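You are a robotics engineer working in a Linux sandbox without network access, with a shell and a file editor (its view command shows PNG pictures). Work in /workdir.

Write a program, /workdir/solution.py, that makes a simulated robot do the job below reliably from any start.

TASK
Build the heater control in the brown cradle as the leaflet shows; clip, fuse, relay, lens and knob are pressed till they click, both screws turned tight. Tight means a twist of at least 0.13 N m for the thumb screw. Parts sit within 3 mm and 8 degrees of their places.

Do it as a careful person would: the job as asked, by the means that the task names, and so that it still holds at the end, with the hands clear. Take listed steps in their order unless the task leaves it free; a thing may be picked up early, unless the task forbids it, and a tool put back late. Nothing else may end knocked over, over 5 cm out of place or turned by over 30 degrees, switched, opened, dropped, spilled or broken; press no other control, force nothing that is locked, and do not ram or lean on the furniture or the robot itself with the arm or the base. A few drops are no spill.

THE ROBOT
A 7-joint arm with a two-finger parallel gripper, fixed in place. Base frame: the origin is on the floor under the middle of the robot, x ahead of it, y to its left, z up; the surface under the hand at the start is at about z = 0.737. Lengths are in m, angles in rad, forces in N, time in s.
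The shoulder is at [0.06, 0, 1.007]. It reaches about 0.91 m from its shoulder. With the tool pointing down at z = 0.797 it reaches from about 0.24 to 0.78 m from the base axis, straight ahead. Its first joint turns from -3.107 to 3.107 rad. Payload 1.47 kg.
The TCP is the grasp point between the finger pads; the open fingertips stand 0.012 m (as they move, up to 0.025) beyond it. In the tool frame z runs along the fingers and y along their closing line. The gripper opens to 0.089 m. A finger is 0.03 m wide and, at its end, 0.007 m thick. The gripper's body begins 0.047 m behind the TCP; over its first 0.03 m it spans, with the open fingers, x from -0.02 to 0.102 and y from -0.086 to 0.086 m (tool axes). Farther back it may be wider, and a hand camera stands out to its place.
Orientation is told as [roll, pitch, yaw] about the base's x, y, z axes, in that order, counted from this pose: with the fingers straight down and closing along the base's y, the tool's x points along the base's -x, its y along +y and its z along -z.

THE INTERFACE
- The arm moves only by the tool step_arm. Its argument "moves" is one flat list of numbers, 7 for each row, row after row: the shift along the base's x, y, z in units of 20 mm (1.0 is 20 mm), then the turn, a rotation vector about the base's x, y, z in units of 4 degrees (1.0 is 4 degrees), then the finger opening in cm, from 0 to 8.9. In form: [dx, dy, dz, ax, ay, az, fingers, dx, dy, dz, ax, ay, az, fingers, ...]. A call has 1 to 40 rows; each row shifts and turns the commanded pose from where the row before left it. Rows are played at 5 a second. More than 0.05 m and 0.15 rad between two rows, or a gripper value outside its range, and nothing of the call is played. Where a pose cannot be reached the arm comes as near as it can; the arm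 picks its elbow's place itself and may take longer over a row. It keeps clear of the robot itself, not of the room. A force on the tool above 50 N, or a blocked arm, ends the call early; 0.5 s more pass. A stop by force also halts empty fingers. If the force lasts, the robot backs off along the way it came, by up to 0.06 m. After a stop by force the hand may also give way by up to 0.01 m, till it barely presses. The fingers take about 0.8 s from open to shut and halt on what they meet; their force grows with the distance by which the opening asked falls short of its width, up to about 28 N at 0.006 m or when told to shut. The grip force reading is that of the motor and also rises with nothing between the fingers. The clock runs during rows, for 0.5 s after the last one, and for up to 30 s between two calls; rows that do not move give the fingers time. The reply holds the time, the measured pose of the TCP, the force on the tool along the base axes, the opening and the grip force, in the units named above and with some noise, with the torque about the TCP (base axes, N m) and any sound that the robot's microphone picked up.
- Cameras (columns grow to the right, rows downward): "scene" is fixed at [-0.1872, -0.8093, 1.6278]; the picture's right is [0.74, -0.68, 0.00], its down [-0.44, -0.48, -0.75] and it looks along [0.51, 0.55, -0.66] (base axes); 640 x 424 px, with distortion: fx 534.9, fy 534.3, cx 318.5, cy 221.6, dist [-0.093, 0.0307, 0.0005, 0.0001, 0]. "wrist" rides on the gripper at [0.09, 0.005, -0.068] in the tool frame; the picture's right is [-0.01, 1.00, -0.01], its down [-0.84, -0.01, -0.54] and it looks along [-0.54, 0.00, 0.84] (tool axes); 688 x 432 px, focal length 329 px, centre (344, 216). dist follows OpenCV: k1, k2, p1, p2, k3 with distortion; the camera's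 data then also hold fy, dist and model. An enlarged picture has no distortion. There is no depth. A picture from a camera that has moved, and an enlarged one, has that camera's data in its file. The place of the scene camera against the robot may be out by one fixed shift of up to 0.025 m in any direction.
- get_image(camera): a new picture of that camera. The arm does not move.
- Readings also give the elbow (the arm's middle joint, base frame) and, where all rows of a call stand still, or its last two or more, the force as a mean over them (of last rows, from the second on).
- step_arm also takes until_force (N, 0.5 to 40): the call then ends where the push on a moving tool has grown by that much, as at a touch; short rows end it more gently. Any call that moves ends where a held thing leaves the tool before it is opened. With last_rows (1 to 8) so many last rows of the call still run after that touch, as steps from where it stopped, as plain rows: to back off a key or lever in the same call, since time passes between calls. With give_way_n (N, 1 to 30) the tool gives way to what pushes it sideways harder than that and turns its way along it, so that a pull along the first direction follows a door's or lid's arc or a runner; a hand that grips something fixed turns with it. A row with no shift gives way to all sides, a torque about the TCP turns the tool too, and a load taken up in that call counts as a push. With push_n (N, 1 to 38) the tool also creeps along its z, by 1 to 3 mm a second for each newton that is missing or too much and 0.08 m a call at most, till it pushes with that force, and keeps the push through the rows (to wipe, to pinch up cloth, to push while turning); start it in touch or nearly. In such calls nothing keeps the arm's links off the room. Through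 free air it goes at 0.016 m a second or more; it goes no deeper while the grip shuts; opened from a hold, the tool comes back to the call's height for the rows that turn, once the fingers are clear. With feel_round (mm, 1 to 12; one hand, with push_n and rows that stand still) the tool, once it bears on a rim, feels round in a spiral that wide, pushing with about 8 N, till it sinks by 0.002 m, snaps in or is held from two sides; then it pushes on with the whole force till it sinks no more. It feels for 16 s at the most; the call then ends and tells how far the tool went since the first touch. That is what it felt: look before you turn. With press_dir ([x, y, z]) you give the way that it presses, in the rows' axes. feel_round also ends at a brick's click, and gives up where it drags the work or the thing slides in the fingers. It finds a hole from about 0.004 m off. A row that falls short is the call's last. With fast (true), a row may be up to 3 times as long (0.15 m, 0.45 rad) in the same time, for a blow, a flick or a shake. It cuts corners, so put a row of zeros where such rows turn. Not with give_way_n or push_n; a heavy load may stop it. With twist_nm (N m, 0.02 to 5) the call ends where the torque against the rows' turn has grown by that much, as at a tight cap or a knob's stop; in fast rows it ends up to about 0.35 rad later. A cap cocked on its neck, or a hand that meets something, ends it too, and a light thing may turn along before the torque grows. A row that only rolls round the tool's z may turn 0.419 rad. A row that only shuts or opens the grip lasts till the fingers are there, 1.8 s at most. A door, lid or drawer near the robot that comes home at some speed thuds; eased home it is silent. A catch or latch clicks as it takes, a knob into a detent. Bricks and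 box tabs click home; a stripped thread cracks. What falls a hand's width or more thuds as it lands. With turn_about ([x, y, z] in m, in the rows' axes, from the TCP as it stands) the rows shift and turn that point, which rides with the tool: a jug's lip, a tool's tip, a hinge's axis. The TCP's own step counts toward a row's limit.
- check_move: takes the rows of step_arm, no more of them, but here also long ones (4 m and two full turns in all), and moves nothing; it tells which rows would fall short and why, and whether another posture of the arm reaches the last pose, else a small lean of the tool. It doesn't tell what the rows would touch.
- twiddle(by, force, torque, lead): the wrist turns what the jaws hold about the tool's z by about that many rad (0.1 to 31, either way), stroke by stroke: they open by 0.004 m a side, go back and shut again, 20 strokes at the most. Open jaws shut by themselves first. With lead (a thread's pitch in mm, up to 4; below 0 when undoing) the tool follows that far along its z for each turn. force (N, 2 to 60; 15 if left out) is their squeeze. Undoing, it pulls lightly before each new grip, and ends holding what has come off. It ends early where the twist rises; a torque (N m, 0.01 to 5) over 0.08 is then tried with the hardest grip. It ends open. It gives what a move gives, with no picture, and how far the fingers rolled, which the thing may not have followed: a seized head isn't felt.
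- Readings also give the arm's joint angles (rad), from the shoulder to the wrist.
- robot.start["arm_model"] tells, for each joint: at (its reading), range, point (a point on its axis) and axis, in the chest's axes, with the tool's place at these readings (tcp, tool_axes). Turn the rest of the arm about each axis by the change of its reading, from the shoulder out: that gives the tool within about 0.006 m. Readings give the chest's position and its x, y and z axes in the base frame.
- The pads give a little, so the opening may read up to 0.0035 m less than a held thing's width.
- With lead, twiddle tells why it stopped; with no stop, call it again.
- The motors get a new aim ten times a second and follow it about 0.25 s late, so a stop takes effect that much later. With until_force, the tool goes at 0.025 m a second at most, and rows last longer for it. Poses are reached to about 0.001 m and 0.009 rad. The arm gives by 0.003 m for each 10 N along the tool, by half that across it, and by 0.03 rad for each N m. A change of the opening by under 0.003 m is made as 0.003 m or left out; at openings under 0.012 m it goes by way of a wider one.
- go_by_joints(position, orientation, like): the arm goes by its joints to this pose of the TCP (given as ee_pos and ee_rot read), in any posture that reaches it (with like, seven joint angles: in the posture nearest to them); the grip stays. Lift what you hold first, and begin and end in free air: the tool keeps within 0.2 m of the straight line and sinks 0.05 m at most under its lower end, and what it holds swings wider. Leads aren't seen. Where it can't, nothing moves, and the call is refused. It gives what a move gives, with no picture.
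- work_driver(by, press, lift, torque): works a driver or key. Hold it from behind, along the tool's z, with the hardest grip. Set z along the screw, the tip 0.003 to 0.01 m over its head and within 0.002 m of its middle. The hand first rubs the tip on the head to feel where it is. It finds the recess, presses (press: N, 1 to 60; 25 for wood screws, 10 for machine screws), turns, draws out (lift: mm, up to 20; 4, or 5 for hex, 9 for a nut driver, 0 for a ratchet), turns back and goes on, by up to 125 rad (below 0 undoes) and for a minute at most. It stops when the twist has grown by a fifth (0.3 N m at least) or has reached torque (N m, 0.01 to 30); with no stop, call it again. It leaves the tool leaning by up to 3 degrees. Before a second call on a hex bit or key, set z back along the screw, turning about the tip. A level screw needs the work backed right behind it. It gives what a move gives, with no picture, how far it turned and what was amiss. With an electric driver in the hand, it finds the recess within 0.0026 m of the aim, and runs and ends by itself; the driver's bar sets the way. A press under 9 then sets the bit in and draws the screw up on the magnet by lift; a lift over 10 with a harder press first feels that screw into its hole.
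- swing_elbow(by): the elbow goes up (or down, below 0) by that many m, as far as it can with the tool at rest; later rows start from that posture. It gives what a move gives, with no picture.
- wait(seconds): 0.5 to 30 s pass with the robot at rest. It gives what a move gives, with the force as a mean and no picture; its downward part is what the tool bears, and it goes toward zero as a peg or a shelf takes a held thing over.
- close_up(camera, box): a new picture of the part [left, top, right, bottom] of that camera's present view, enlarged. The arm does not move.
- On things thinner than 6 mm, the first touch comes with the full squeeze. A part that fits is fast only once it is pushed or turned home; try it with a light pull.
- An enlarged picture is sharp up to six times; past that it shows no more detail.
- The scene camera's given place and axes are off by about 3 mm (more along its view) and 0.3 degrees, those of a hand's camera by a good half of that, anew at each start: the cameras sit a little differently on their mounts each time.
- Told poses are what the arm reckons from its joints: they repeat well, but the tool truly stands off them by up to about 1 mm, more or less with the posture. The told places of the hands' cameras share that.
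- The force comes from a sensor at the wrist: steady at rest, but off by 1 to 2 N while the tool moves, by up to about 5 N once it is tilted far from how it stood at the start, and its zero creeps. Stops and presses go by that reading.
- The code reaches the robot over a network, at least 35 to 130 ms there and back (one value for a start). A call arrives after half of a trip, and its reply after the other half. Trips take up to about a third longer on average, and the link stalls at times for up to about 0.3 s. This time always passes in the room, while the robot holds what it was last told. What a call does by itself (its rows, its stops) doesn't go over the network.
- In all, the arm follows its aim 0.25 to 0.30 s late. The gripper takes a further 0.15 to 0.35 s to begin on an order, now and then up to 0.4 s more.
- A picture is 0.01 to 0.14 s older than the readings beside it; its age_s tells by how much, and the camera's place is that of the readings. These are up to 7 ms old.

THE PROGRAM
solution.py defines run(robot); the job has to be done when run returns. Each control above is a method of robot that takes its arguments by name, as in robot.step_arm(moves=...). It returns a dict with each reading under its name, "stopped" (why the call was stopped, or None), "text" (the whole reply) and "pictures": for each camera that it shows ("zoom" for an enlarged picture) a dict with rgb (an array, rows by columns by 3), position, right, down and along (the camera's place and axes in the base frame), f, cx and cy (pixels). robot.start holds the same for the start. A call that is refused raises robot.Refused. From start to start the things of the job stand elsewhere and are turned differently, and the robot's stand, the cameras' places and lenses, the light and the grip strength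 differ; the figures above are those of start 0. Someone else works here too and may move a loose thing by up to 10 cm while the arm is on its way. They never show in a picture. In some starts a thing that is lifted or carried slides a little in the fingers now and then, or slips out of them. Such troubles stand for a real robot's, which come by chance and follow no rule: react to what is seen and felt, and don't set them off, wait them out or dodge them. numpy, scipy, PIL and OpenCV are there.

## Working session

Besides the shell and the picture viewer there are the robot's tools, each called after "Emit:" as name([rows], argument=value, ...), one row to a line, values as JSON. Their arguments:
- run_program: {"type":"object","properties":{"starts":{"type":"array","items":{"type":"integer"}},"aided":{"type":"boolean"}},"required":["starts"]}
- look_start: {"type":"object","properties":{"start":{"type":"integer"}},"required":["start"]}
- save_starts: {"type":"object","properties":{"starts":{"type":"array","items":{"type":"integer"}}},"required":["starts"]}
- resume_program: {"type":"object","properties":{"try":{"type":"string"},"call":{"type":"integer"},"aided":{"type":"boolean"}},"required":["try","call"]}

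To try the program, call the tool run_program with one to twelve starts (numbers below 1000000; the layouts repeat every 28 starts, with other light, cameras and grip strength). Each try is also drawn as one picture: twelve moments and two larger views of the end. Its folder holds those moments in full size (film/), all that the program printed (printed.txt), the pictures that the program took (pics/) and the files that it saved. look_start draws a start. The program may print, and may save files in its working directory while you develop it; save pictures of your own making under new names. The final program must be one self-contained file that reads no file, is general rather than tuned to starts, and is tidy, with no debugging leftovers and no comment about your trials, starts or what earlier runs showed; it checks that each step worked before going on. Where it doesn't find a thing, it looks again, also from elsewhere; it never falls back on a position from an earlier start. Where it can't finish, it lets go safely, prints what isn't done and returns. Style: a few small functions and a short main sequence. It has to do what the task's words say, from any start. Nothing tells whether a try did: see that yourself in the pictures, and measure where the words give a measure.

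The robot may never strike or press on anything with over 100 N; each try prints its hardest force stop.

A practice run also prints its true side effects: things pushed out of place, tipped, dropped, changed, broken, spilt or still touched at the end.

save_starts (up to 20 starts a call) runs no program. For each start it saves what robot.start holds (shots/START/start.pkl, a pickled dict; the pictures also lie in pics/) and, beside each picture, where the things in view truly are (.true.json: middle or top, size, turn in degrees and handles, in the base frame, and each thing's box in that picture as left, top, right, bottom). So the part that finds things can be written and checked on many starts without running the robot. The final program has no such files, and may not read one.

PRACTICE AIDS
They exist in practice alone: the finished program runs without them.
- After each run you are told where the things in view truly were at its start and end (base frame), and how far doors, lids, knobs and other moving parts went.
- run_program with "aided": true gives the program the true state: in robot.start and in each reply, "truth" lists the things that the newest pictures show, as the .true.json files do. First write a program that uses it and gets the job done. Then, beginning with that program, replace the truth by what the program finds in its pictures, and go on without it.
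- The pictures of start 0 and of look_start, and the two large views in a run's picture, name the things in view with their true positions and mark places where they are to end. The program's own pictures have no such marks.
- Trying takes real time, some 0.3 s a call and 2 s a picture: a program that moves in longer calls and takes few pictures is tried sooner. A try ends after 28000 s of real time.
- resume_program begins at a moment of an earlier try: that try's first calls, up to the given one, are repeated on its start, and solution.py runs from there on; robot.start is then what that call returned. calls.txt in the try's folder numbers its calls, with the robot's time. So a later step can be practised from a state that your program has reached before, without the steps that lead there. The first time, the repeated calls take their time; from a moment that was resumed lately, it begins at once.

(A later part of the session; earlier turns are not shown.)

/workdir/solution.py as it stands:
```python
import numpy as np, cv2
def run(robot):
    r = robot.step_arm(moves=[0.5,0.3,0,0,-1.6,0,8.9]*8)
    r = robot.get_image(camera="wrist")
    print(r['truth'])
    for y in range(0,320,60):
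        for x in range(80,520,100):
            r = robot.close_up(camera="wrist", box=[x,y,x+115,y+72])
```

View /workdir/pics/l1.png

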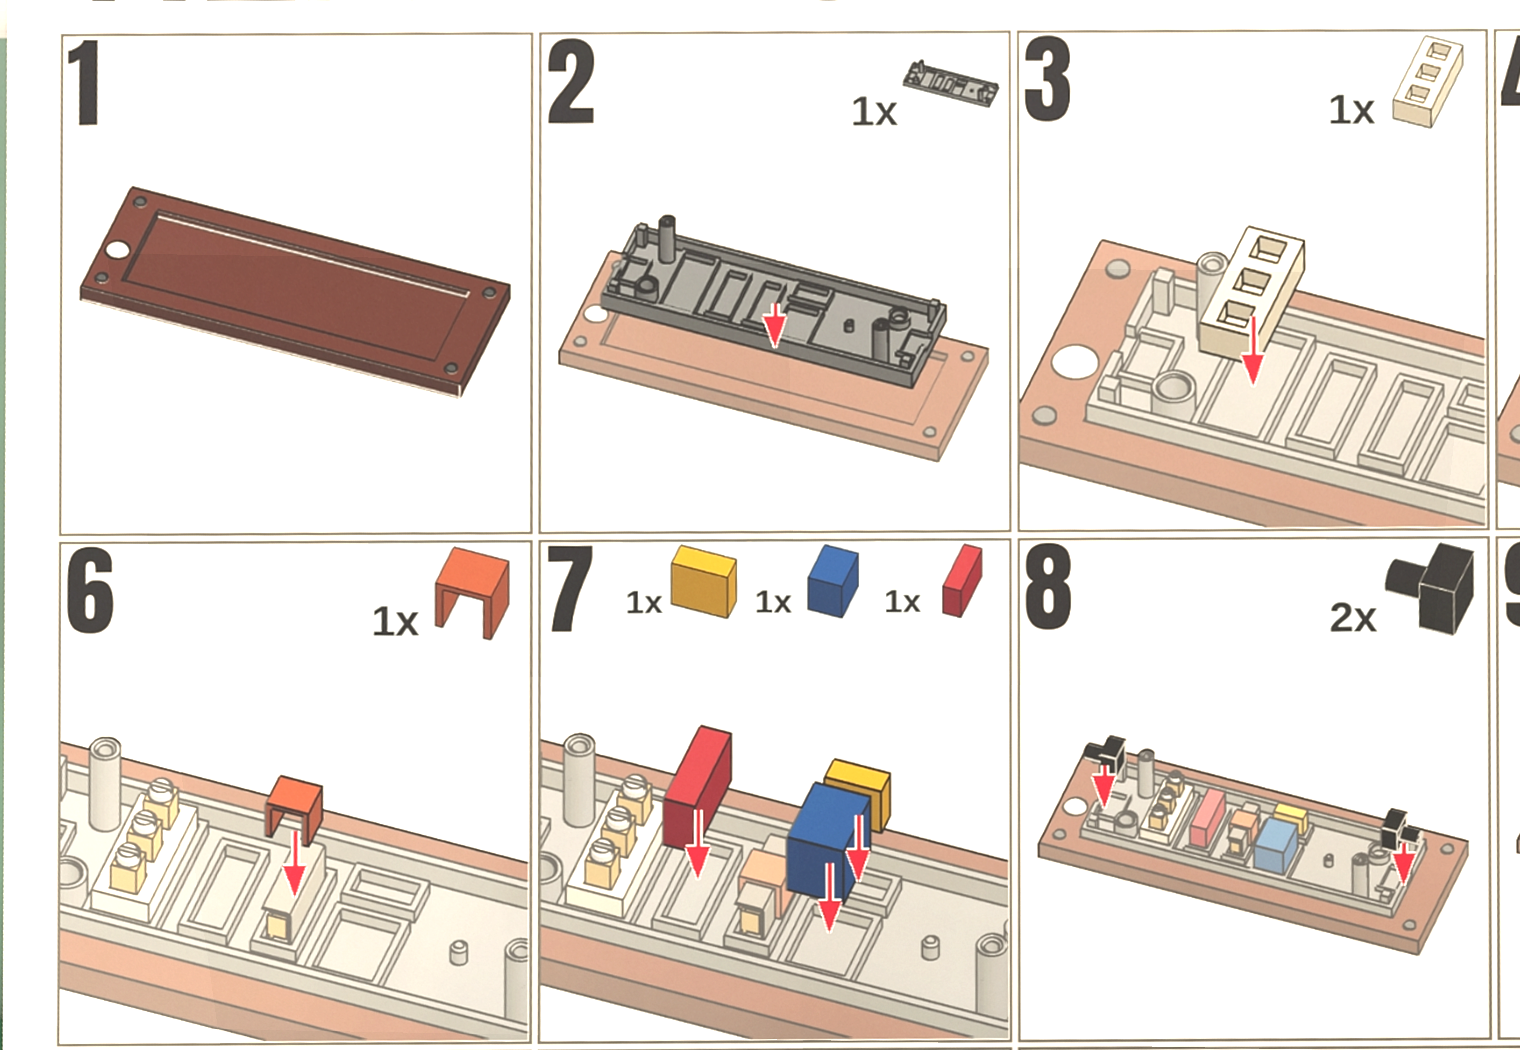

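View /workdir/pics/l2.png

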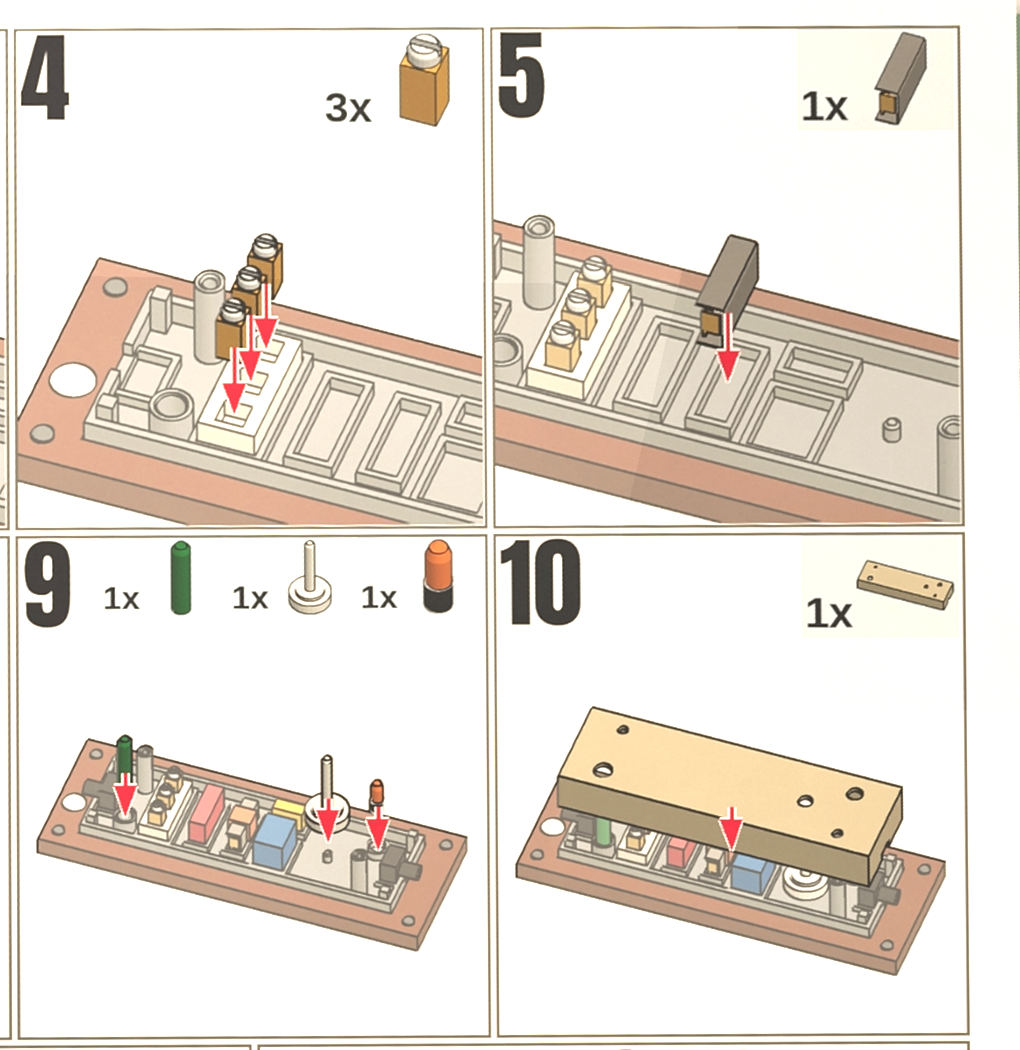

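View /workdir/pics/l3.png

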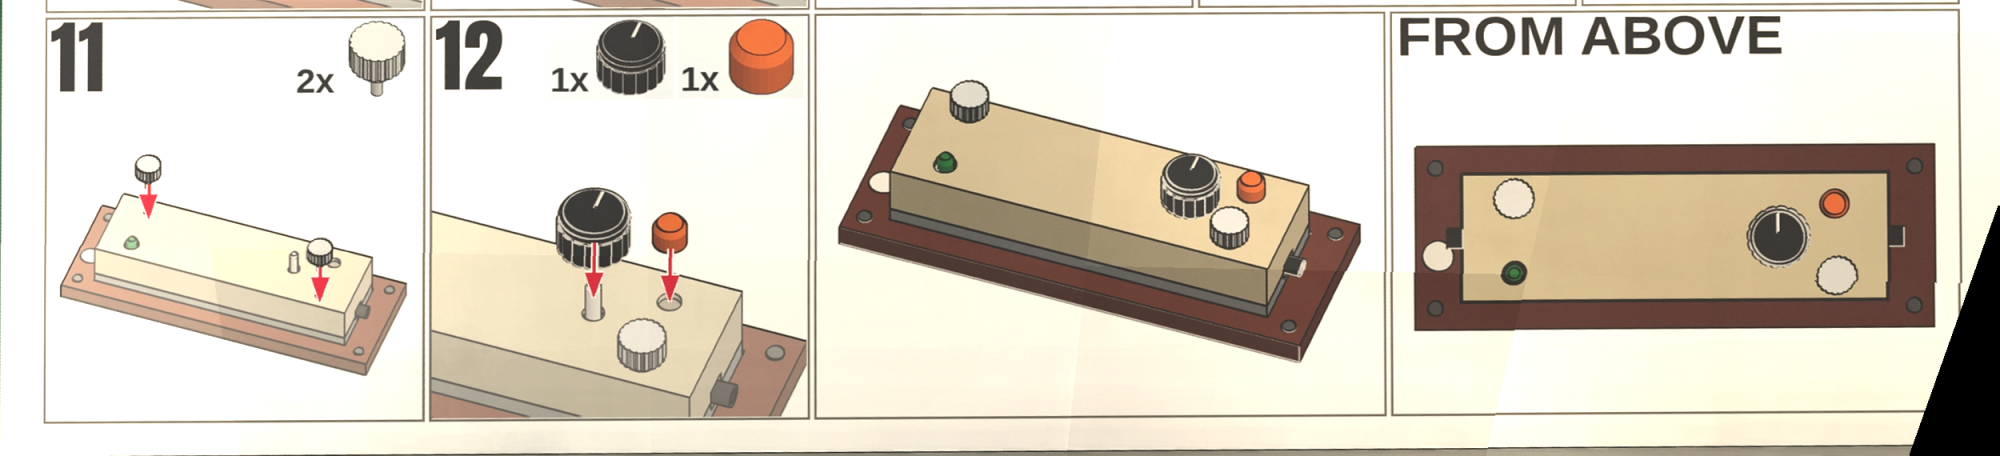

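```bash
cd /workdir && python3 - <<'EOF'
import json, collections, pickle, numpy as np
D=collections.defaultdict(list)
for s in range(14):
    t=json.load(open(f'shots/{s}/pics/000_scene.true.json'))['things']
    d=pickle.load(open(f'shots/{s}/start.pkl','rb'))
    w=d['pictures']['wrist']
    print(s,len(t),d['ee_pos'],d['ee_rot'],d['joint angles'],np.round(w['position']-d['ee_pos'],4),w['along'],w['f'],d['pictures']['scene']['position'])
    for x in t: D[x['name']].append((s,x))
for n,l in D.items():
    print(n,len(l),set(tuple(x['size']) for s,x in l),collections.Counter((x['tilt'],round(1000*(x['foot_top_z'][1]-x['foot_top_z'][0]))) for s,x in l))
    c=np.array([x['centre'] for s,x in l]); print('   ',c.min(0),c.max(0), 'r',np.hypot(c[:,0]-.06,c[:,1]).min().round(2),np.hypot(c[:,0]-.06,c[:,1]).max().round(2))
for n in ('grey chassis','cream cover'): print([x['yaw'] for s,x in D[n]])
EOF
```

```text
0 16 [0.437, -0.1401, 0.9888] [0.0, 0.0, -0.002] [-0.773, -0.258, 0.382, 2.227, 0.105, 1.157, 2.698] [-0.0896  0.0053  0.0672] [ 0.5421  0.0041 -0.8404] 329.2 [-0.1872 -0.8093  1.6278]
1 16 [0.4572, -0.0732, 1.0654] [0.0, 0.0, 0.0] [-1.674, -0.771, 1.037, 1.977, 0.644, 1.613, 2.381] [-0.088  -0.0047  0.0665] [ 0.5847  0.0369 -0.8103] 310.4 [-0.4669  0.3342  1.097 ]
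2 16 [0.2141, 0.4686, 0.9737] [0.0, 0.0, 0.0] [1.243, 0.073, 0.01, 1.934, 0.0, 1.133, -1.888] [-0.0932  0.0047  0.0694] [ 0.4648 -0.0012 -0.8854] 333.6 [ 0.5907 -0.5029  1.3793]
3 16 [0.3794, 0.1634, 1.0181] [0.0, 0.0, 0.0] [1.133, -0.483, -0.546, 2.281, -0.255, 1.292, -2.433] [-0.0907  0.0013  0.0688] [ 0.4497  0.0047 -0.8932] 302.4 [-0.4084  0.7037  1.4275]
4 16 [0.2807, 0.4393, 1.0045] [0.0, 0.0, 0.0] [1.1, 0.051, 0.007, 1.873, -0.002, 1.218, -2.035] [-0.088   0.0016  0.069 ] [ 0.4759  0.0341 -0.8788] 298.0 [ 0.3669 -0.5521  1.1197]
5 16 [0.4067, 0.1728, 1.0025] [0.0, 0.002, -0.003] [1.29, -0.408, -0.719, 2.234, -0.279, 1.237, -2.431] [-0.0857 -0.003   0.0654] [ 0.5741 -0.0205 -0.8185] 309.5 [ 0.1102 -0.5863  1.5924]
6 16 [0.4402, 0.2616, 1.049] [0.0, 0.0, 0.002] [0.602, -0.061, 0.0, 1.874, 0.0, 1.328, -2.539] [-0.0872  0.0056  0.0668] [ 0.4757 -0.0055 -0.8796] 334.2 [ 0.5681 -0.3252  1.6453]
7 16 [0.4363, 0.3073, 1.0072] [-0.002, 0.0, 0.002] [0.597, 0.031, 0.089, 1.888, -0.003, 1.223, -2.456] [-0.0823 -0.0025  0.0627] [ 0.5289  0.0048 -0.8487] 305.2 [ 0.4374 -0.303   1.6084]
8 16 [0.4443, 0.2962, 1.0392] [0.0, 0.0, 0.0] [0.614, 0.019, 0.044, 1.81, 0.0, 1.311, -2.484] [-0.0901 -0.0016  0.0649] [ 0.4668  0.0464 -0.8832] 292.7 [-0.5932  0.5304  1.4066]
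9 16 [0.3736, 0.2727, 1.0693] [0.0, 0.0, -0.002] [0.775, -0.215, -0.052, 1.976, -0.012, 1.382, -2.416] [-0.0904 -0.0047  0.0682] [ 0.4575 -0.0157 -0.889 ] 335.7 [-0.1187 -0.7695  1.093 ]
10 16 [0.4423, -0.1366, 1.0392] [0.0, 0.0, 0.0] [-1.798, -0.745, 1.068, 2.046, 0.637, 1.525, 2.239] [-0.0866  0.0035  0.0686] [ 0.4927  0.0575 -0.8684] 285.4 [0.0535 0.8051 1.168 ]
11 16 [0.3755, 0.0522, 1.0852] [0.004, 0.0, -0.004] [1.19, -0.768, -0.668, 2.169, -0.443, 1.616, -2.487] [-0.0826  0.0016  0.0642] [ 0.4571  0.0382 -0.8886] 312.0 [ 0.5446 -0.5398  1.4595]
12 16 [0.2733, 0.4337, 0.9901] [0.0, 0.0, 0.0] [1.051, 0.031, 0.063, 1.937, -0.002, 1.173, -2.026] [-0.0862  0.0031  0.0692] [ 0.4396  0.0556 -0.8964] 341.0 [ 0.6392 -0.5472  1.4134]
13 16 [0.4735, 0.2111, 1.0229] [-0.002, 0.0, 0.002] [0.466, -0.047, 0.005, 1.934, -0.002, 1.255, -2.67] [-0.0887  0.0038  0.0644] [ 0.531  -0.056  -0.8456] 294.3 [ 0.47   -0.4629  1.444 ]
grey chassis 14 {(0.204, 0.062, 0.039), (0.176, 0.054, 0.034), (0.191, 0.058, 0.037), (0.182, 0.056, 0.035), (0.178, 0.054, 0.034), (0.187, 0.057, 0.036), (0.194, 0.059, 0.037), (0.203, 0.062, 0.039), (0.184, 0.056, 0.035), (0.192, 0.059, 0.037), (0.188, 0.057, 0.036)} Counter({(0, 35): 4, (0, 37): 2, (0, 40): 2, (0, 36): 2, (0, 39): 2, (0, 38): 1, (0, 34): 1})
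    [0.099 0.19  0.752] [0.819 0.715 0.768] r 0.47 0.82
ceramic terminal block 14 {(0.017, 0.04, 0.012), (0.018, 0.042, 0.013), (0.017, 0.039, 0.012), (0.017, 0.041, 0.013), (0.019, 0.045, 0.014), (0.018, 0.041, 0.013), (0.018, 0.043, 0.013)} Counter({(0, 13): 6, (0, 14): 4, (0, 12): 4})
    [-0.059  0.273  0.741] [0.566 0.682 0.755] r 0.33 0.7
brass terminal 42 {(0.009, 0.009, 0.023), (0.007, 0.007, 0.02), (0.009, 0.009, 0.022), (0.008, 0.008, 0.021), (0.007, 0.007, 0.019), (0.008, 0.008, 0.02)} Counter({(0, 20): 14, (0, 21): 11, (0, 23): 9, (0, 22): 6, (90, 8): 2})
    [ 0.257 -0.435  0.741] [0.757 0.532 0.764] r 0.21 0.72
bimetal cut-out 14 {(0.009, 0.031, 0.018), (0.009, 0.03, 0.018), (0.008, 0.028, 0.017), (0.009, 0.029, 0.017), (0.01, 0.032, 0.019)} Counter({(0, 18): 5, (0, 17): 5, (0, 20): 3, (0, 19): 1})
    [0.127 0.068 0.743] [0.694 0.587 0.758] r 0.36 0.7
yellow capacitor 14 {(0.017, 0.007, 0.018), (0.017, 0.008, 0.018), (0.018, 0.008, 0.019), (0.019, 0.009, 0.02)} Counter({(0, 18): 5, (0, 19): 4, (0, 21): 3, (0, 20): 2})
    [-0.003  0.102  0.744] [0.621 0.65  0.758] r 0.34 0.72
cord grommet 27 {(0.022, 0.017, 0.019), (0.019, 0.015, 0.017), (0.023, 0.017, 0.019), (0.02, 0.015, 0.017), (0.021, 0.016, 0.018)} Counter({(0, 17): 9, (0, 18): 8, (0, 20): 6, (0, 19): 4})
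    [ 0.006 -0.077  0.743] [0.643 0.622 0.758] r 0.24 0.69
neon lamp 13 {(0.008, 0.008, 0.025), (0.008, 0.008, 0.026), (0.007, 0.007, 0.023), (0.008, 0.008, 0.024), (0.009, 0.009, 0.027)} Counter({(0, 24): 5, (0, 25): 4, (0, 27): 3, (0, 26): 1})
    [ 0.259 -0.437  0.747] [0.751 0.462 0.762] r 0.4 0.76
white cam spindle 14 {(0.027, 0.027, 0.054), (0.028, 0.028, 0.056), (0.025, 0.025, 0.05), (0.026, 0.026, 0.053), (0.024, 0.024, 0.049), (0.025, 0.025, 0.051), (0.026, 0.026, 0.052)} Counter({(0, 53): 2, (0, 57): 2, (0, 52): 2, (0, 51): 2, (0, 56): 2, (0, 49): 2, (0, 54): 1, (0, 50): 1})
    [-0.147  0.075  0.76 ] [0.478 0.651 0.776] r 0.32 0.68
green reset plunger 14 {(0.008, 0.008, 0.039), (0.008, 0.008, 0.041), (0.009, 0.009, 0.043), (0.009, 0.009, 0.045), (0.008, 0.008, 0.04), (0.008, 0.008, 0.042)} Counter({(0, 45): 4, (0, 42): 3, (0, 40): 3, (0, 39): 2, (0, 43): 1, (0, 41): 1})
    [ 0.395 -0.341  0.762] [0.654 0.267 0.779] r 0.44 0.6
cream cover 14 {(0.182, 0.056, 0.026), (0.204, 0.062, 0.029), (0.187, 0.057, 0.027), (0.194, 0.059, 0.028), (0.191, 0.058, 0.027), (0.176, 0.054, 0.025), (0.184, 0.056, 0.026), (0.188, 0.057, 0.027), (0.203, 0.062, 0.029), (0.178, 0.054, 0.025), (0.192, 0.059, 0.027)} Counter({(0, 27): 4, (0, 29): 4, (0, 26): 4, (0, 28): 1, (0, 25): 1})
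    [ 0.214 -0.394  0.748] [0.858 0.772 0.763] r 0.4 0.8
copper saddle clip 14 {(0.013, 0.011, 0.014), (0.012, 0.011, 0.014), (0.014, 0.012, 0.015), (0.014, 0.013, 0.016), (0.013, 0.012, 0.015), (0.013, 0.012, 0.014)} Counter({(90, 12): 9, (90, 13): 4, (90, 11): 1})
    [-0.091 -0.146  0.74 ] [0.621 0.689 0.755] r 0.31 0.71
red fuse carrier 14 {(0.009, 0.03, 0.019), (0.011, 0.034, 0.022), (0.01, 0.032, 0.021), (0.009, 0.03, 0.02), (0.011, 0.034, 0.023), (0.01, 0.031, 0.02), (0.01, 0.033, 0.021)} Counter({(90, 10): 10, (90, 11): 3, (90, 9): 1})
    [-0.126  0.038  0.739] [0.546 0.592 0.754] r 0.25 0.68
blue relay 14 {(0.018, 0.025, 0.025), (0.018, 0.024, 0.024), (0.017, 0.022, 0.022), (0.019, 0.026, 0.026), (0.017, 0.023, 0.023)} Counter({(90, 18): 5, (90, 17): 5, (90, 20): 3, (90, 19): 1})
    [0.197 0.011 0.743] [0.72  0.584 0.758] r 0.35 0.76
thumb screw 2 {(0.019, 0.019, 0.028), (0.017, 0.017, 0.025)} Counter({(90, 19): 1, (90, 17): 1})
    [ 0.38  -0.172  0.744] [0.715 0.297 0.748] r 0.36 0.72
[2.0, -165.0, -106.0, 29.0, 84.0, -110.0, -144.0, 103.0, 63.0, -21.0, 37.0, -78.0, -20.0, 87.0]
[90.0, 116.0, -77.0, -82.0, 98.0, 163.0, 111.0, -55.0, 38.0, 83.0, -11.0, -33.0, -172.0, -54.0]
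```

Emit:
look_start(start=6)

```text
time: 0.0
ee_pos: [0.4402, 0.2616, 1.049]
ee_rot: [0.0, 0.0, 0.002]
ft_force: [0.0, 0.0, 0.0]
wrist_torque: [0.0, 0.0, 0.0]
grip_width: 0.0888
finger_force: 0.0
joint angles: [0.602, -0.061, 0.0, 1.874, 0.0, 1.328, -2.539]
elbow: [0.0881, 0.02, 1.3031]
chest position: [0.0002, -0.0003, 1.007]
chest axes: [[1.0, 0.0004, 0.0], [-0.0004, 1.0, 0.0], [0.0, 0.0, 1.0]]
pictures: runs/004_start6/pics/000_scene.png, runs/004_start6/pics/000_wrist.png
```

```bash
cd /workdir && python3 - <<'EOF'
import cv2, numpy as np
a=cv2.imread('runs/004_start6/pics/000_scene.png');b=cv2.imread('runs/004_start6/pics/000_wrist.png')
ims=[cv2.resize(a,(688,432)),b]+[cv2.imread(f'/workdir/shots/{i}/pics/000_wrist.png') for i in (1,3,8,10)]
cv2.imwrite('/workdir/pics/m.png',np.vstack([np.hstack(ims[i:i+2]) for i in (0,2,4)]))
ims=[cv2.imread(f'/workdir/shots/{i}/pics/000_scene.png') for i in (7,8,10,11,12,13)]
cv2.imwrite('/workdir/pics/m2.png',np.vstack([np.hstack(ims[i:i+2]) for i in (0,2,4)]))
EOF
```

```text
(no output)
```

View /workdir/pics/m.png

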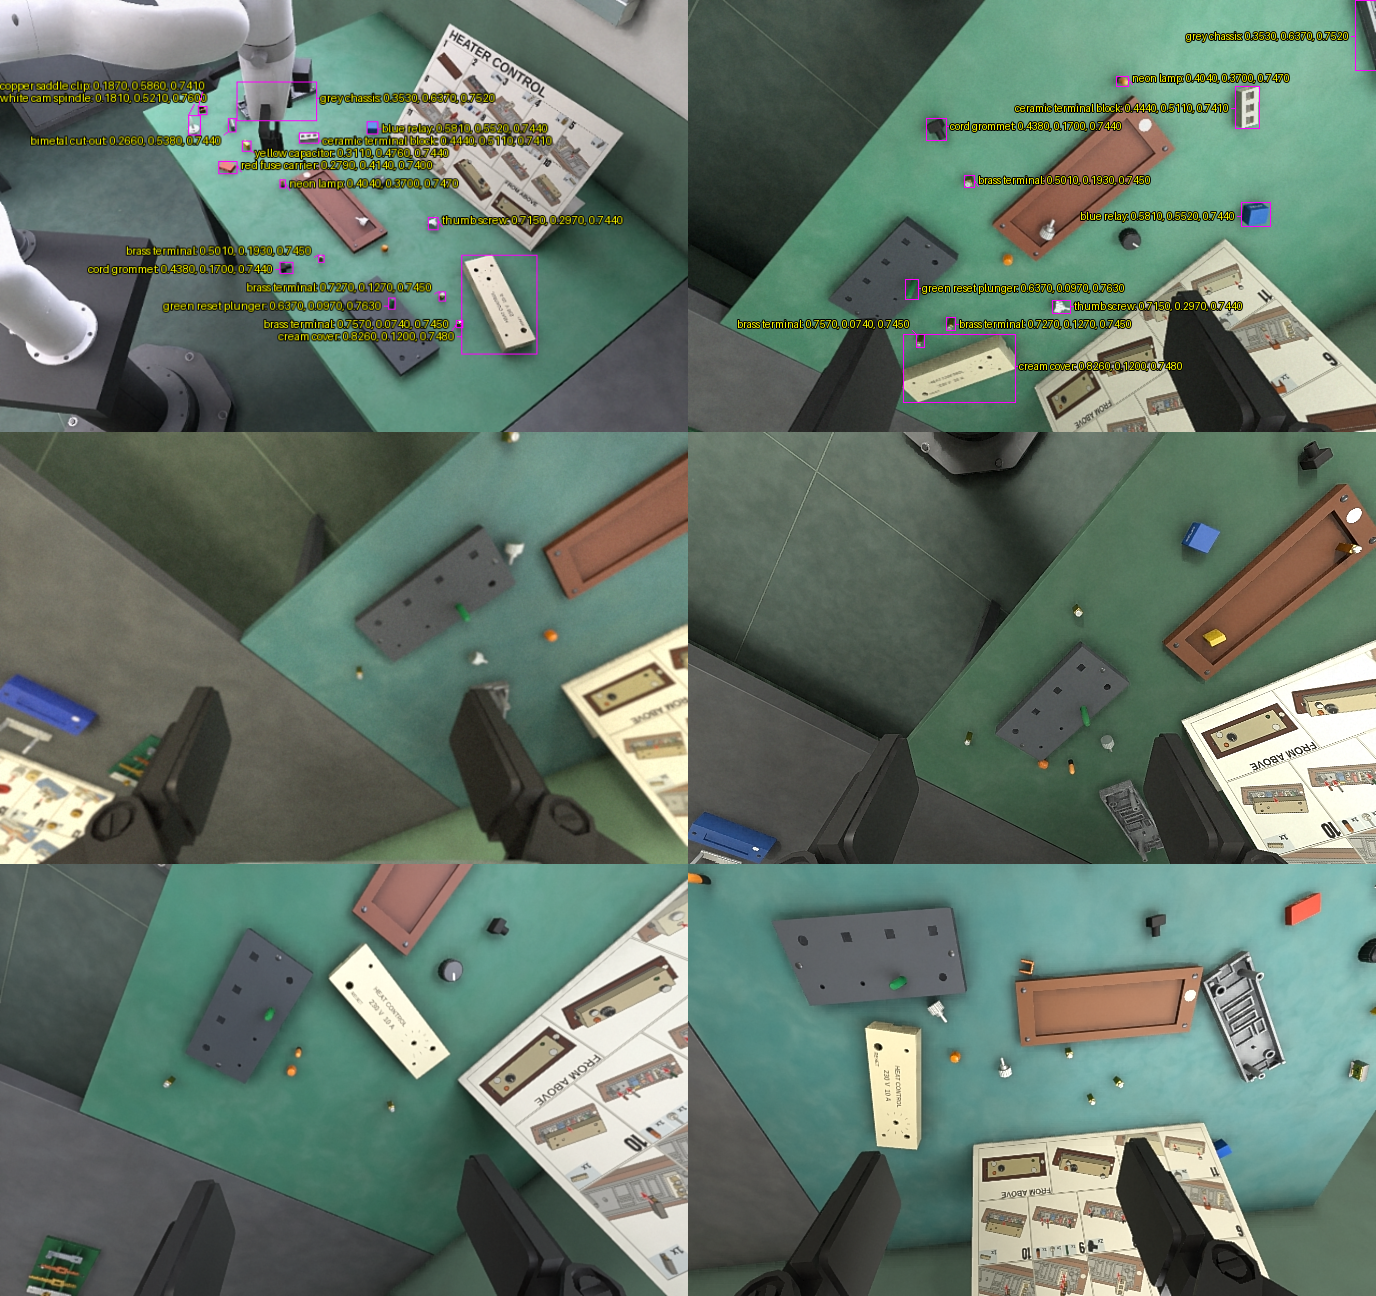

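View /workdir/pics/m2.png

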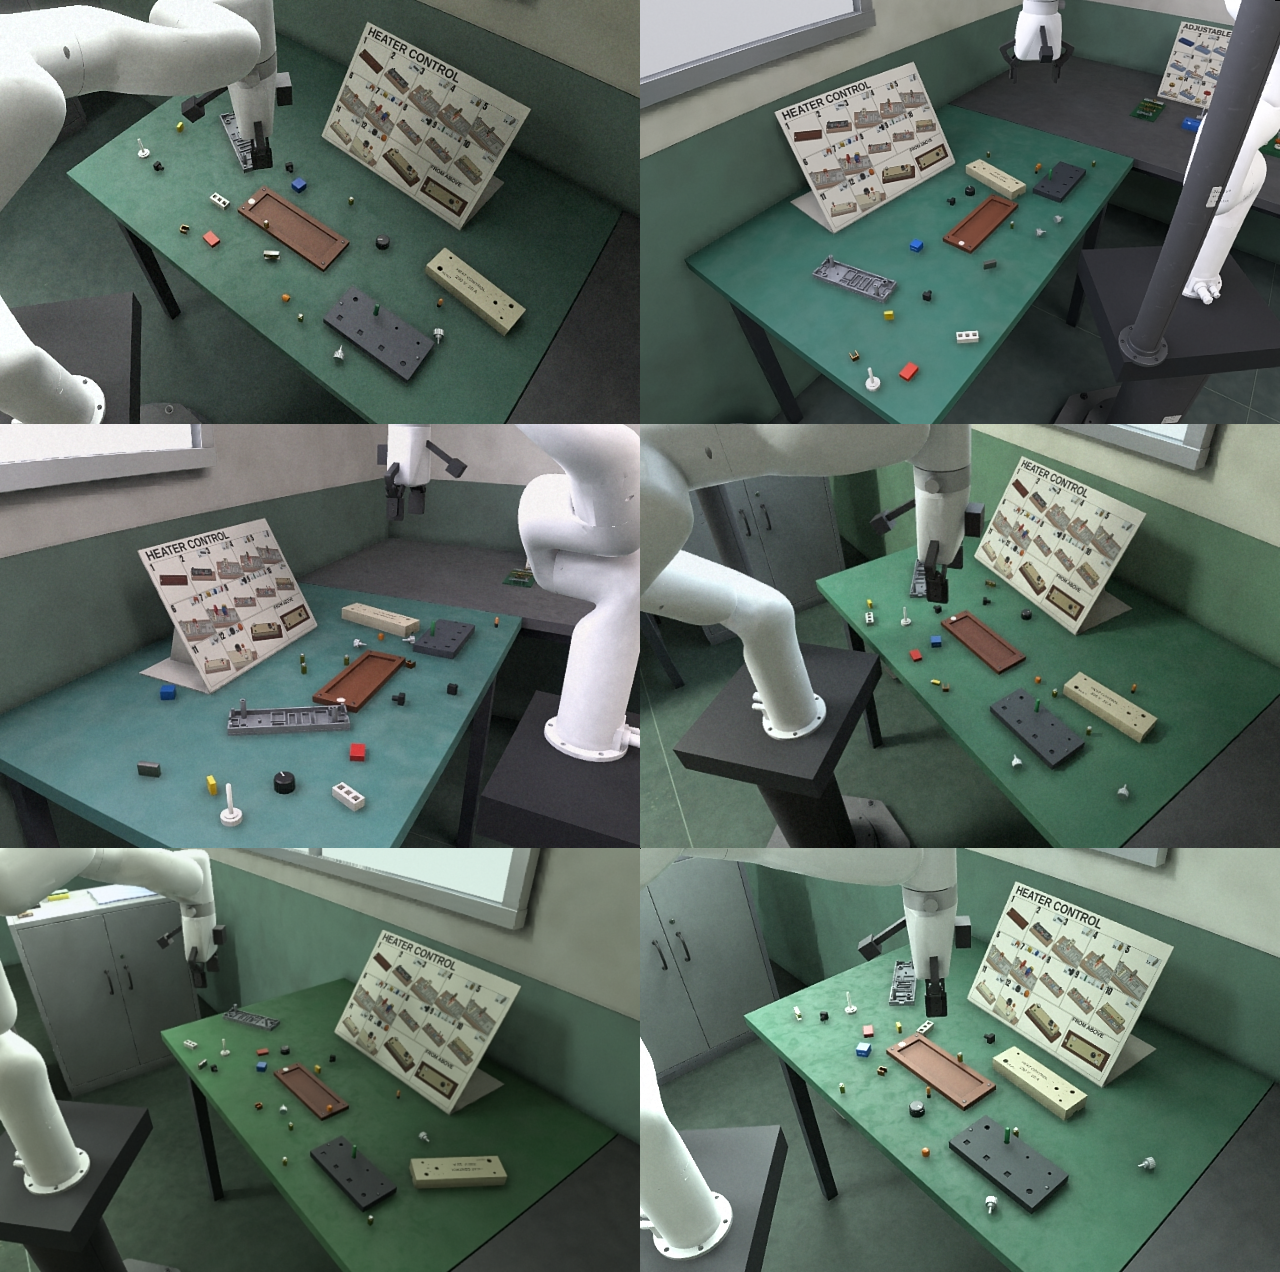

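```bash
mkdir -p /workdir/dev && cd /workdir && cat > dev/explore_lib.py <<'EOF'
import numpy as np, cv2, pickle, time, os
from scipy.spatial.transform import Rotation as Rot
np.set_printoptions(precision=4, suppress=True, linewidth=200)
DOWN = np.diag([-1., 1, -1])
def rz(a): return Rot.from_euler('z', a).as_matrix()
def ry(a): return Rot.from_euler('y', a).as_matrix()
def wrap(a): return (a + np.pi) % (2*np.pi) - np.pi
def tool(yaw, lean=0): return rz(yaw) @ ry(lean) @ DOWN   # lean>0: camera up
class Arm:
    def __init__(s, robot):
        s.robot = robot; s.grip = 8.9; s.log = []; s.n = 0; s.take(robot.start)
        w = robot.start['pictures'].get('wrist') or s.call('get_image', camera='wrist')['pictures']['wrist']
        s.camR = s.R.T @ np.c_[w['right'], w['down'], w['along']]; s.camp = s.R.T @ (w['position'] - s.p); s.f = w['f']
    def take(s, r):
        if 'ee_pos' in r:
            s.r = r; s.p = np.array(r['ee_pos']); s.R = Rot.from_euler('xyz', r['ee_rot']).as_matrix() @ DOWN; s.q = np.array(r['joint angles'])
        return r
    def call(s, name, **k):
        t = time.time(); r = s.take(getattr(s.robot, name)(**k)); s.n += 1
        s.log.append((s.n, name, k, time.time()-t, {a: b for a, b in r.items() if a != 'pictures'}, s.p, s.R)); return r
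    def go(s, p, yaw, lean=0, speed=.03, **k):
        p = np.array(p, float); c = np.array([.06, 0])
        a0, a1 = [np.arctan2(v[1], v[0]-.06) for v in (s.p, p)]; r0, r1 = [np.hypot(v[1], v[0]-.06) for v in (s.p, p)]
        _, l0, y0 = Rot.from_matrix(s.R @ DOWN).as_euler('xyz')
        t0 = s.q[6] + wrap(a0 - y0 + np.pi - s.q[6]); t1 = wrap(a1 - yaw + np.pi); y1 = y0 + (a1-a0) - (t1-t0)
        n = int(max(1, np.ceil(np.linalg.norm([r1-r0, max(r0, r1)*(a1-a0), p[2]-s.p[2]])/speed), np.ceil(np.hypot(y1-y0, lean-l0)/.14)))
        rows = []; P, R = s.p, s.R
        for t in np.arange(1, n+1)/n:
            a, r = a0+t*(a1-a0), r0+t*(r1-r0)
            P2 = np.array([.06+r*np.cos(a), r*np.sin(a), s.p[2]+t*(p[2]-s.p[2])]); R2 = tool(y0+t*(y1-y0), l0+t*(lean-l0))
            rows.append([*((P2-P)/.02), *(Rot.from_matrix(R2@R.T).as_rotvec()/np.radians(4)), s.grip]); P, R = P2, R2
        for i in range(0, n, 40): r = s.call('step_arm', moves=[float(v) for row in rows[i:i+40] for v in row], **k)
        s.err = (1000*(s.p-p), 1000*Rot.from_matrix(s.R@tool(yaw, lean).T).as_rotvec())
        if r['stopped']: print('STOP', r['stopped'])
        return r
    def shift(s, d, n=1, **k): return s.call('step_arm', moves=[*[float(v)/.02/n for v in d], 0, 0, 0, s.grip]*n, **k)
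    def fingers(s, cm, n=1): s.grip = cm; return s.shift([0, 0, 0], n)
    def zoom(s, P, radius):
        v = s.camR.T @ (s.R.T @ (np.array(P)-s.p) - s.camp); u = v[:2]/v[2]*s.f + [344, 216]
        h = np.clip(radius/v[2]*s.f, 36, 216); w = h*688/432
        u = np.clip(u, [w, h], [688-w, 432-h])
        return s.call('close_up', camera='wrist', box=[float(x) for x in (u[0]-w, u[1]-h, u[0]+w, u[1]+h)])
    def view(s, P, yaw, lean, slant, dist):
        """camera sees P along a ray slant from the vertical"""
        d = rz(yaw) @ np.array([np.sin(slant), 0, -np.cos(slant)])
        s.go(np.array(P) - dist*d - tool(yaw, lean) @ s.camp, yaw, lean); s.shift([0, 0, 0])
    def save(s): pickle.dump(s.log, open('log.pkl', 'wb'))
EOF
cat dev/explore_lib.py > solution.py; cat >> solution.py <<'EOF'
def run(robot):
    print(os.getcwd(), os.cpu_count())
    a = Arm(robot); D=np.radians
    def rep(n): print(n, a.r['time'], a.err, a.q, a.r['ft_force'])
    a.go([.4,-.1,1.0], D(90)); rep('yaw90')
    a.go([.4,-.1,1.0], D(90)); rep('again')
    a.go([.4,-.1,1.0], D(180)); rep('yaw180')
    for i in range(3): a.shift([0,0,0]); print(a.p, a.r['ee_rot'])
    for i in range(3): a.go([.4,-.1,1.0], D(180)); rep('again')
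    for d in (.0002,.0002,.0002,.0002,-.0002,-.0002,-.0002,-.0002,-.0002,-.0002): a.shift([d,d,0]); print(d, a.p, a.r['ee_rot'])
    r=a.call('get_image', camera='wrist'); print(r.keys())
    C=np.array([.594,.215,.745])
    for yaw,lean,slant in ((180,20,0),(90,0,35),(-90,0,35)):
        for dx in (-.06,0,.06):
            a.view(C+[dx,0,0], D(yaw), D(lean), D(slant), .2); rep('view'); a.zoom(C+[dx,0,0], .04 if yaw==180 else .033)
        a.call('get_image', camera='wrist')
    a.save()
    for l in a.log: print(l[0], l[1], round(l[3],2), l[4].get('time'), end='; ')
EOF
```

```text
(no output)
```

Emit:
run_program(starts=[0])

```text
start 0: the program ran to its end; ended at 47 s after 50 calls; force stops 0; side effects: none; picture: runs/005_start0/film.png
truly, at the start (base frame, m): grey chassis middle [0.594, 0.215, 0.755], turned 2.0 degrees; ceramic terminal block middle [0.528, 0.296, 0.743], turned 50.0 degrees; brass terminal middle [0.305, -0.435, 0.748], turned -151.0 degrees; brass terminal middle [0.354, 0.001, 0.748], turned 111.0 degrees; brass terminal middle [0.509, -0.196, 0.741], turned 174.0 degrees; bimetal cut-out middle [0.416, 0.068, 0.746], turned -142.0 degrees; yellow capacitor middle [0.404, 0.164, 0.746], turned -98.0 degrees; cord grommet middle [0.426, 0.311, 0.746], turned -35.0 degrees; cord grommet middle [0.643, 0.006, 0.746], turned 21.0 degrees; neon lamp middle [0.259, -0.347, 0.75], turned -47.0 degrees; white cam spindle middle [0.367, 0.075, 0.763], turned -58.0 degrees; green reset plunger middle [0.395, -0.341, 0.766], turned -94.0 degrees; cream cover middle [0.6, -0.2, 0.751], turned 90.0 degrees; copper saddle clip middle [0.331, -0.146, 0.743], turned 158.0 degrees; red fuse carrier middle [0.31, 0.038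, 0.742], turned -134.0 degrees; blue relay middle [0.581, 0.011, 0.746], turned -11.0 degrees
truly, at the end (base frame, m): grey chassis middle [0.594, 0.215, 0.755], turned 2.0 degrees; ceramic terminal block middle [0.528, 0.296, 0.743], turned 50.0 degrees; brass terminal middle [0.305, -0.435, 0.748], turned -151.0 degrees; brass terminal middle [0.354, 0.001, 0.748], turned 111.0 degrees; bimetal cut-out middle [0.416, 0.068, 0.746], turned -142.0 degrees; yellow capacitor middle [0.404, 0.164, 0.746], turned -98.0 degrees; cord grommet middle [0.426, 0.311, 0.746], turned -35.0 degrees; cord grommet middle [0.643, 0.006, 0.746], turned 21.0 degrees; neon lamp middle [0.259, -0.347, 0.75], turned -47.0 degrees; white cam spindle middle [0.367, 0.075, 0.763], turned -58.0 degrees; green reset plunger middle [0.395, -0.341, 0.766], turned -94.0 degrees; cream cover middle [0.6, -0.2, 0.751], turned 90.0 degrees; copper saddle clip middle [0.331, -0.146, 0.743], turned 158.0 degrees; red fuse carrier middle [0.31, 0.038, 0.742], turned -134.0 degrees; blue relay middle [0.581, 0.011, 0.746], turned -11.0 degrees; thumb screw middle [0.555, -0.366, 0.746], turned 88.0 degrees
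ures'])
view 24.0 (array([ 0.2225,  1.1792, -0.9041]), array([ 0.0001,  0.0659, -1.5927])) [ 0.01   0.044  0.494  2.471 -0.531  0.372  0.974] [-0.3, 0.2, 0.2]
view 26.1 (array([ 1.2225, -0.7208,  0.0959]), array([ 0.0016,  2.0658, -1.5927])) [ 0.002  0.204  0.449  2.276 -0.588  0.424  0.939] [-0.1, 0.1, 0.1]
view 28.1 (array([-0.3775,  0.5792,  0.5959]), array([-0.0006,  3.0659,  0.4073])) [-0.03   0.365  0.457  2.065 -0.628  0.497  0.897] [0.0, 0.2, 0.0]
view 32.1 (array([ 0.1792, -0.5951, -0.9304]), array([ 2.    , -0.0028, -2.7963])) [ 0.096  0.323  0.297  2.028 -0.127  0.808  2.037] [-0.1, -0.3, -0.2]
view 34.0 (array([ 0.3792, -0.4951, -0.4304]), array([ 2.0008,  1.9992, -0.7943])) [ 0.079  0.492  0.298  1.775 -0.178  0.899  2.025] [0.0, -0.2, 0.0]
view 36.0 (array([ 0.4792,  0.4049, -0.0304]), array([-5.0007,  6.9995,  0.1862])) [ 0.113  0.686  0.262  1.457 -0.195  1.031  1.991] [-0.1, -0.3, 0.1]
view 42.3 (array([-0.4792,  0.8951,  0.4696]), array([-3.0087,  2.9913,  5.7918])) [-0.379  0.555  0.956  1.946 -0.564  0.941 -0.714] [0.1, -0.2, 0.0]
view 44.4 (array([-0.2792, -0.5049, -0.5304]), array([3.    , 0.0027, 1.7963])) [-0.274  0.698  0.866  1.705 -0.607  1.026 -0.771] [0.0, -0.2, -0.1]
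view 46.5 (array([ 0.0208,  0.1951, -0.1304]), array([1.    , 0.0009, 1.7963])) [-0.154  0.852  0.791  1.401 -0.627  1.145 -0.85 ] [0.0, -0.2, 0.0]
1 step_arm 1.13 3.0; 2 step_arm 0.32 3.8; 3 step_arm 1.15 6.8; 4 step_arm 0.56 7.6; 5 step_arm 0.33 8.4; 6 step_arm 0.32 9.2; 7 step_arm 0.33 10.0; 8 step_arm 0.33 10.8; 9 step_arm 0.34 11.6; 10 step_arm 0.34 12.4; 11 step_arm 0.59 13.2; 12 step_arm 0.33 14.0; 13 step_arm 0.34 14.8; 14 step_arm 0.33 15.6; 15 step_arm 0.33 16.4; 16 step_arm 0.34 17.2; 17 step_arm 0.35 18.0; 18 step_arm 0.52 18.8; 19 step_arm 0.32 19.7; 20 get_image 0.51 None; 21 step_arm 1.18 23.2; 22 step_arm 0.55 24.0; 23 close_up 0.46 None; 24 step_arm 0.46 25.2; 25 step_arm 0.29 26.1; 26 close_up 0.42 None; 27 step_arm 0.47 27.3; 28 step_arm 0.31 28.1; 29 close_up 0.41 None; 30 get_image 0.56 None; 31 step_arm 1.2 31.3; 32 step_arm 0.31 32.1; 33 close_up 0.44 None; 34 step_arm 0.44 33.2; 35 step_arm 0.32 34.0; 36 close_up 0.58 None; 37 step_arm 0.52 35.2; 38 step_arm 0.32 36.0; 39 close_up 0.38 None; 40 get_image 0.41 None; 41 step_arm 1.88 41.5; 42 step_arm 0.5 42.3; 43 close_up 0.4 None; 44 step_arm 0.47 43.6; 45 step_arm 0.32 44.4; 46 close_up 0.39 None; 47 step_arm 0.54 45.7; 48 step_arm 0.36 46.5; 49 close_up 0.41 None; 50 get_image 0.43 None;
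```

```bash
cd /workdir; cat runs/005_start0/printed.txt; ls runs/005_start0/pics | grep png | tr '\n' ' '
```

```text
/workdir/runs/005_start0 2
yaw90 3.0 (array([ 0. ,  0.5, -0.8]), array([ 0.0048, -3.    ,  3.2037])) [-0.487 -0.422  0.175  2.351  0.079  1.204  1.211] [0.1, -0.1, -0.1]
again 3.8 (array([-0.6, -0.4,  0.3]), array([ 2.0004, -3.9998,  0.1997])) [-0.489 -0.424  0.173  2.349  0.079  1.208  1.211] [0.1, -0.2, -0.1]
yaw180 6.8 (array([ 0.6, -0.6,  0.6]), array([-8.9974,  2.0117, -2.5836])) [-0.216 -0.412 -0.058  2.346 -0.033  1.206 -0.257] [0.4, -0.1, 0.2]
[ 0.4005 -0.1006  1.0004] [0.009, -0.002, 3.136]
[ 0.4005 -0.1006  1.0004] [0.009, -0.002, 3.136]
[ 0.4005 -0.1006  1.0004] [0.009, -0.002, 3.136]
again 10.0 (array([-0.4,  0. ,  0.6]), array([-1.9888, -4.0056,  5.5886])) [-0.215 -0.419 -0.061  2.351 -0.028  1.204 -0.265] [0.0, -0.2, 0.0]
again 10.8 (array([ 1.1,  0. , -0.7]), array([ 5.0084,  2.986 , -5.6001])) [-0.216 -0.405 -0.063  2.342 -0.023  1.208 -0.26 ] [0.0, 0.0, 0.1]
again 11.6 (array([-0.3,  0. ,  0.7]), array([-1.986 , -5.0056,  5.5876])) [-0.215 -0.419 -0.061  2.351 -0.028  1.204 -0.265] [-0.1, -0.1, 0.0]
0.0002 [ 0.3998 -0.1     1.0004] [0.002, 0.003, -3.136]
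0.0002 [ 0.3998 -0.1     1.0005] [0.002, 0.004, -3.138]
0.0002 [ 0.4004 -0.0992  1.0006] [0.002, 0.004, -3.136]
0.0002 [ 0.4003 -0.0993  1.0006] [0.002, 0.004, -3.136]
-0.0002 [ 0.4003 -0.0993  1.0006] [0.002, 0.004, -3.136]
-0.0002 [ 0.4003 -0.0993  1.0006] [0.002, 0.004, -3.136]
-0.0002 [ 0.3994 -0.1     1.0002] [0.002, 0.003, -3.138]
-0.0002 [ 0.3994 -0.0999  1.0002] [0.002, 0.003, -3.136]
-0.0002 [ 0.3994 -0.0999  1.0002] [0.002, 0.003, -3.136]
-0.0002 [ 0.3988 -0.1009  1.0005] [0.001, 0.003, -3.138]
dict_keys(['stopped', 'text', 'taken', 'pictures'])
view 24.0 (array([ 0.2225,  1.1792, -0.9041]), array([ 0.0001,  0.0659, -1.5927])) [ 0.01   0.044  0.494  2.471 -0.531  0.372  0.974] [-0.3, 0.2, 0.2]
view 26.1 (array([ 1.2225, -0.7208,  0.0959]), array([ 0.0016,  2.0658, -1.5927])) [ 0.002  0.204  0.449  2.276 -0.588  0.424  0.939] [-0.1, 0.1, 0.1]
view 28.1 (array([-0.3775,  0.5792,  0.5959]), array([-0.0006,  3.0659,  0.4073])) [-0.03   0.365  0.457  2.065 -0.628  0.497  0.897] [0.0, 0.2, 0.0]
view 32.1 (array([ 0.1792, -0.5951, -0.9304]), array([ 2.    , -0.0028, -2.7963])) [ 0.096  0.323  0.297  2.028 -0.127  0.808  2.037] [-0.1, -0.3, -0.2]
view 34.0 (array([ 0.3792, -0.4951, -0.4304]), array([ 2.0008,  1.9992, -0.7943])) [ 0.079  0.492  0.298  1.775 -0.178  0.899  2.025] [0.0, -0.2, 0.0]
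view 36.0 (array([ 0.4792,  0.4049, -0.0304]), array([-5.0007,  6.9995,  0.1862])) [ 0.113  0.686  0.262  1.457 -0.195  1.031  1.991] [-0.1, -0.3, 0.1]
view 42.3 (array([-0.4792,  0.8951,  0.4696]), array([-3.0087,  2.9913,  5.7918])) [-0.379  0.555  0.956  1.946 -0.564  0.941 -0.714] [0.1, -0.2, 0.0]
view 44.4 (array([-0.2792, -0.5049, -0.5304]), array([3.    , 0.0027, 1.7963])) [-0.274  0.698  0.866  1.705 -0.607  1.026 -0.771] [0.0, -0.2, -0.1]
view 46.5 (array([ 0.0208,  0.1951, -0.1304]), array([1.    , 0.0009, 1.7963])) [-0.154  0.852  0.791  1.401 -0.627  1.145 -0.85 ] [0.0, -0.2, 0.0]
1 step_arm 1.13 3.0; 2 step_arm 0.32 3.8; 3 step_arm 1.15 6.8; 4 step_arm 0.56 7.6; 5 step_arm 0.33 8.4; 6 step_arm 0.32 9.2; 7 step_arm 0.33 10.0; 8 step_arm 0.33 10.8; 9 step_arm 0.34 11.6; 10 step_arm 0.34 12.4; 11 step_arm 0.59 13.2; 12 step_arm 0.33 14.0; 13 step_arm 0.34 14.8; 14 step_arm 0.33 15.6; 15 step_arm 0.33 16.4; 16 step_arm 0.34 17.2; 17 step_arm 0.35 18.0; 18 step_arm 0.52 18.8; 19 step_arm 0.32 19.7; 20 get_image 0.51 None; 21 step_arm 1.18 23.2; 22 step_arm 0.55 24.0; 23 close_up 0.46 None; 24 step_arm 0.46 25.2; 25 step_arm 0.29 26.1; 26 close_up 0.42 None; 27 step_arm 0.47 27.3; 28 step_arm 0.31 28.1; 29 close_up 0.41 None; 30 get_image 0.56 None; 31 step_arm 1.2 31.3; 32 step_arm 0.31 32.1; 33 close_up 0.44 None; 34 step_arm 0.44 33.2; 35 step_arm 0.32 34.0; 36 close_up 0.58 None; 37 step_arm 0.52 35.2; 38 step_arm 0.32 36.0; 39 close_up 0.38 None; 40 get_image 0.41 None; 41 step_arm 1.88 41.5; 42 step_arm 0.5 42.3; 43 close_up 0.4 None; 44 step_arm 0.47 43.6; 45 step_arm 0.32 44.4; 46 close_up 0.39 None; 47 step_arm 0.54 45.7; 48 step_arm 0.36 46.5; 49 close_up 0.41 None; 50 get_image 0.43 None; 000_scene.png 000_wrist.png 023_wrist.png 027_zoom.png 030_zoom.png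 033_zoom.png 035_wrist.png 038_zoom.png 042_zoom.png 045_zoom.png 046_wrist.png 050_zoom.png 053_zoom.png 056_zoom.png 058_wrist.png 
```

```bash
cd /workdir && cat > dev/mont.py <<'EOF'
import cv2, numpy as np, sys, glob
def mont(ims, cols=2, out='/workdir/pics/m.png', scale=1., labels=None):
    h=max(i.shape[0] for i in ims); w=max(i.shape[1] for i in ims)
    rows=(len(ims)+cols-1)//cols
    o=np.zeros((rows*h,cols*w,3),np.uint8)
    for k,i in enumerate(ims):
        y,x=k//cols*h,k%cols*w
        o[y:y+i.shape[0],x:x+i.shape[1]]=i
        if labels: cv2.putText(o,str(labels[k]),(x+3,y+int(14/scale)),0,.45/scale,(0,255,255),max(1,int(1/scale)),cv2.LINE_AA)
    if scale!=1: o=cv2.resize(o,None,fx=scale,fy=scale,interpolation=cv2.INTER_AREA)
    cv2.imwrite(out,o)
if __name__=='__main__':
    fs=sys.argv[3:]
    mont([cv2.imread(f) for f in fs], int(sys.argv[1]), scale=float(sys.argv[2]), labels=[f.split('/')[-1][:-4] for f in fs])
EOF
python3 dev/mont.py 3 1 runs/005_start0/pics/0{27,30,33,38,42,45}_zoom.png
cat dev/explore_lib.py > solution.py; cat >> solution.py <<'EOF'
def run(robot):
    a = Arm(robot); D=np.radians
    a.go([.45,-.1,.85], D(180))
    for ax in range(3):
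        for sg in [1]*20+[-1]*20:
            d=np.zeros(3); d[ax]=sg*.00015; a.shift(d)
    for ax in range(3):
        for sg in [1]*12+[-1]*12:
            d=[0.]*6; d[3+ax]=sg*.002/D(4); a.call('step_arm',moves=d+[8.9])
    rng=np.random.default_rng(0)
    for i in range(30):
        d=rng.normal(size=3)*.004
        a.shift(d); a.shift(-d)
    a.save()
EOF
```

```text
(no output)
```

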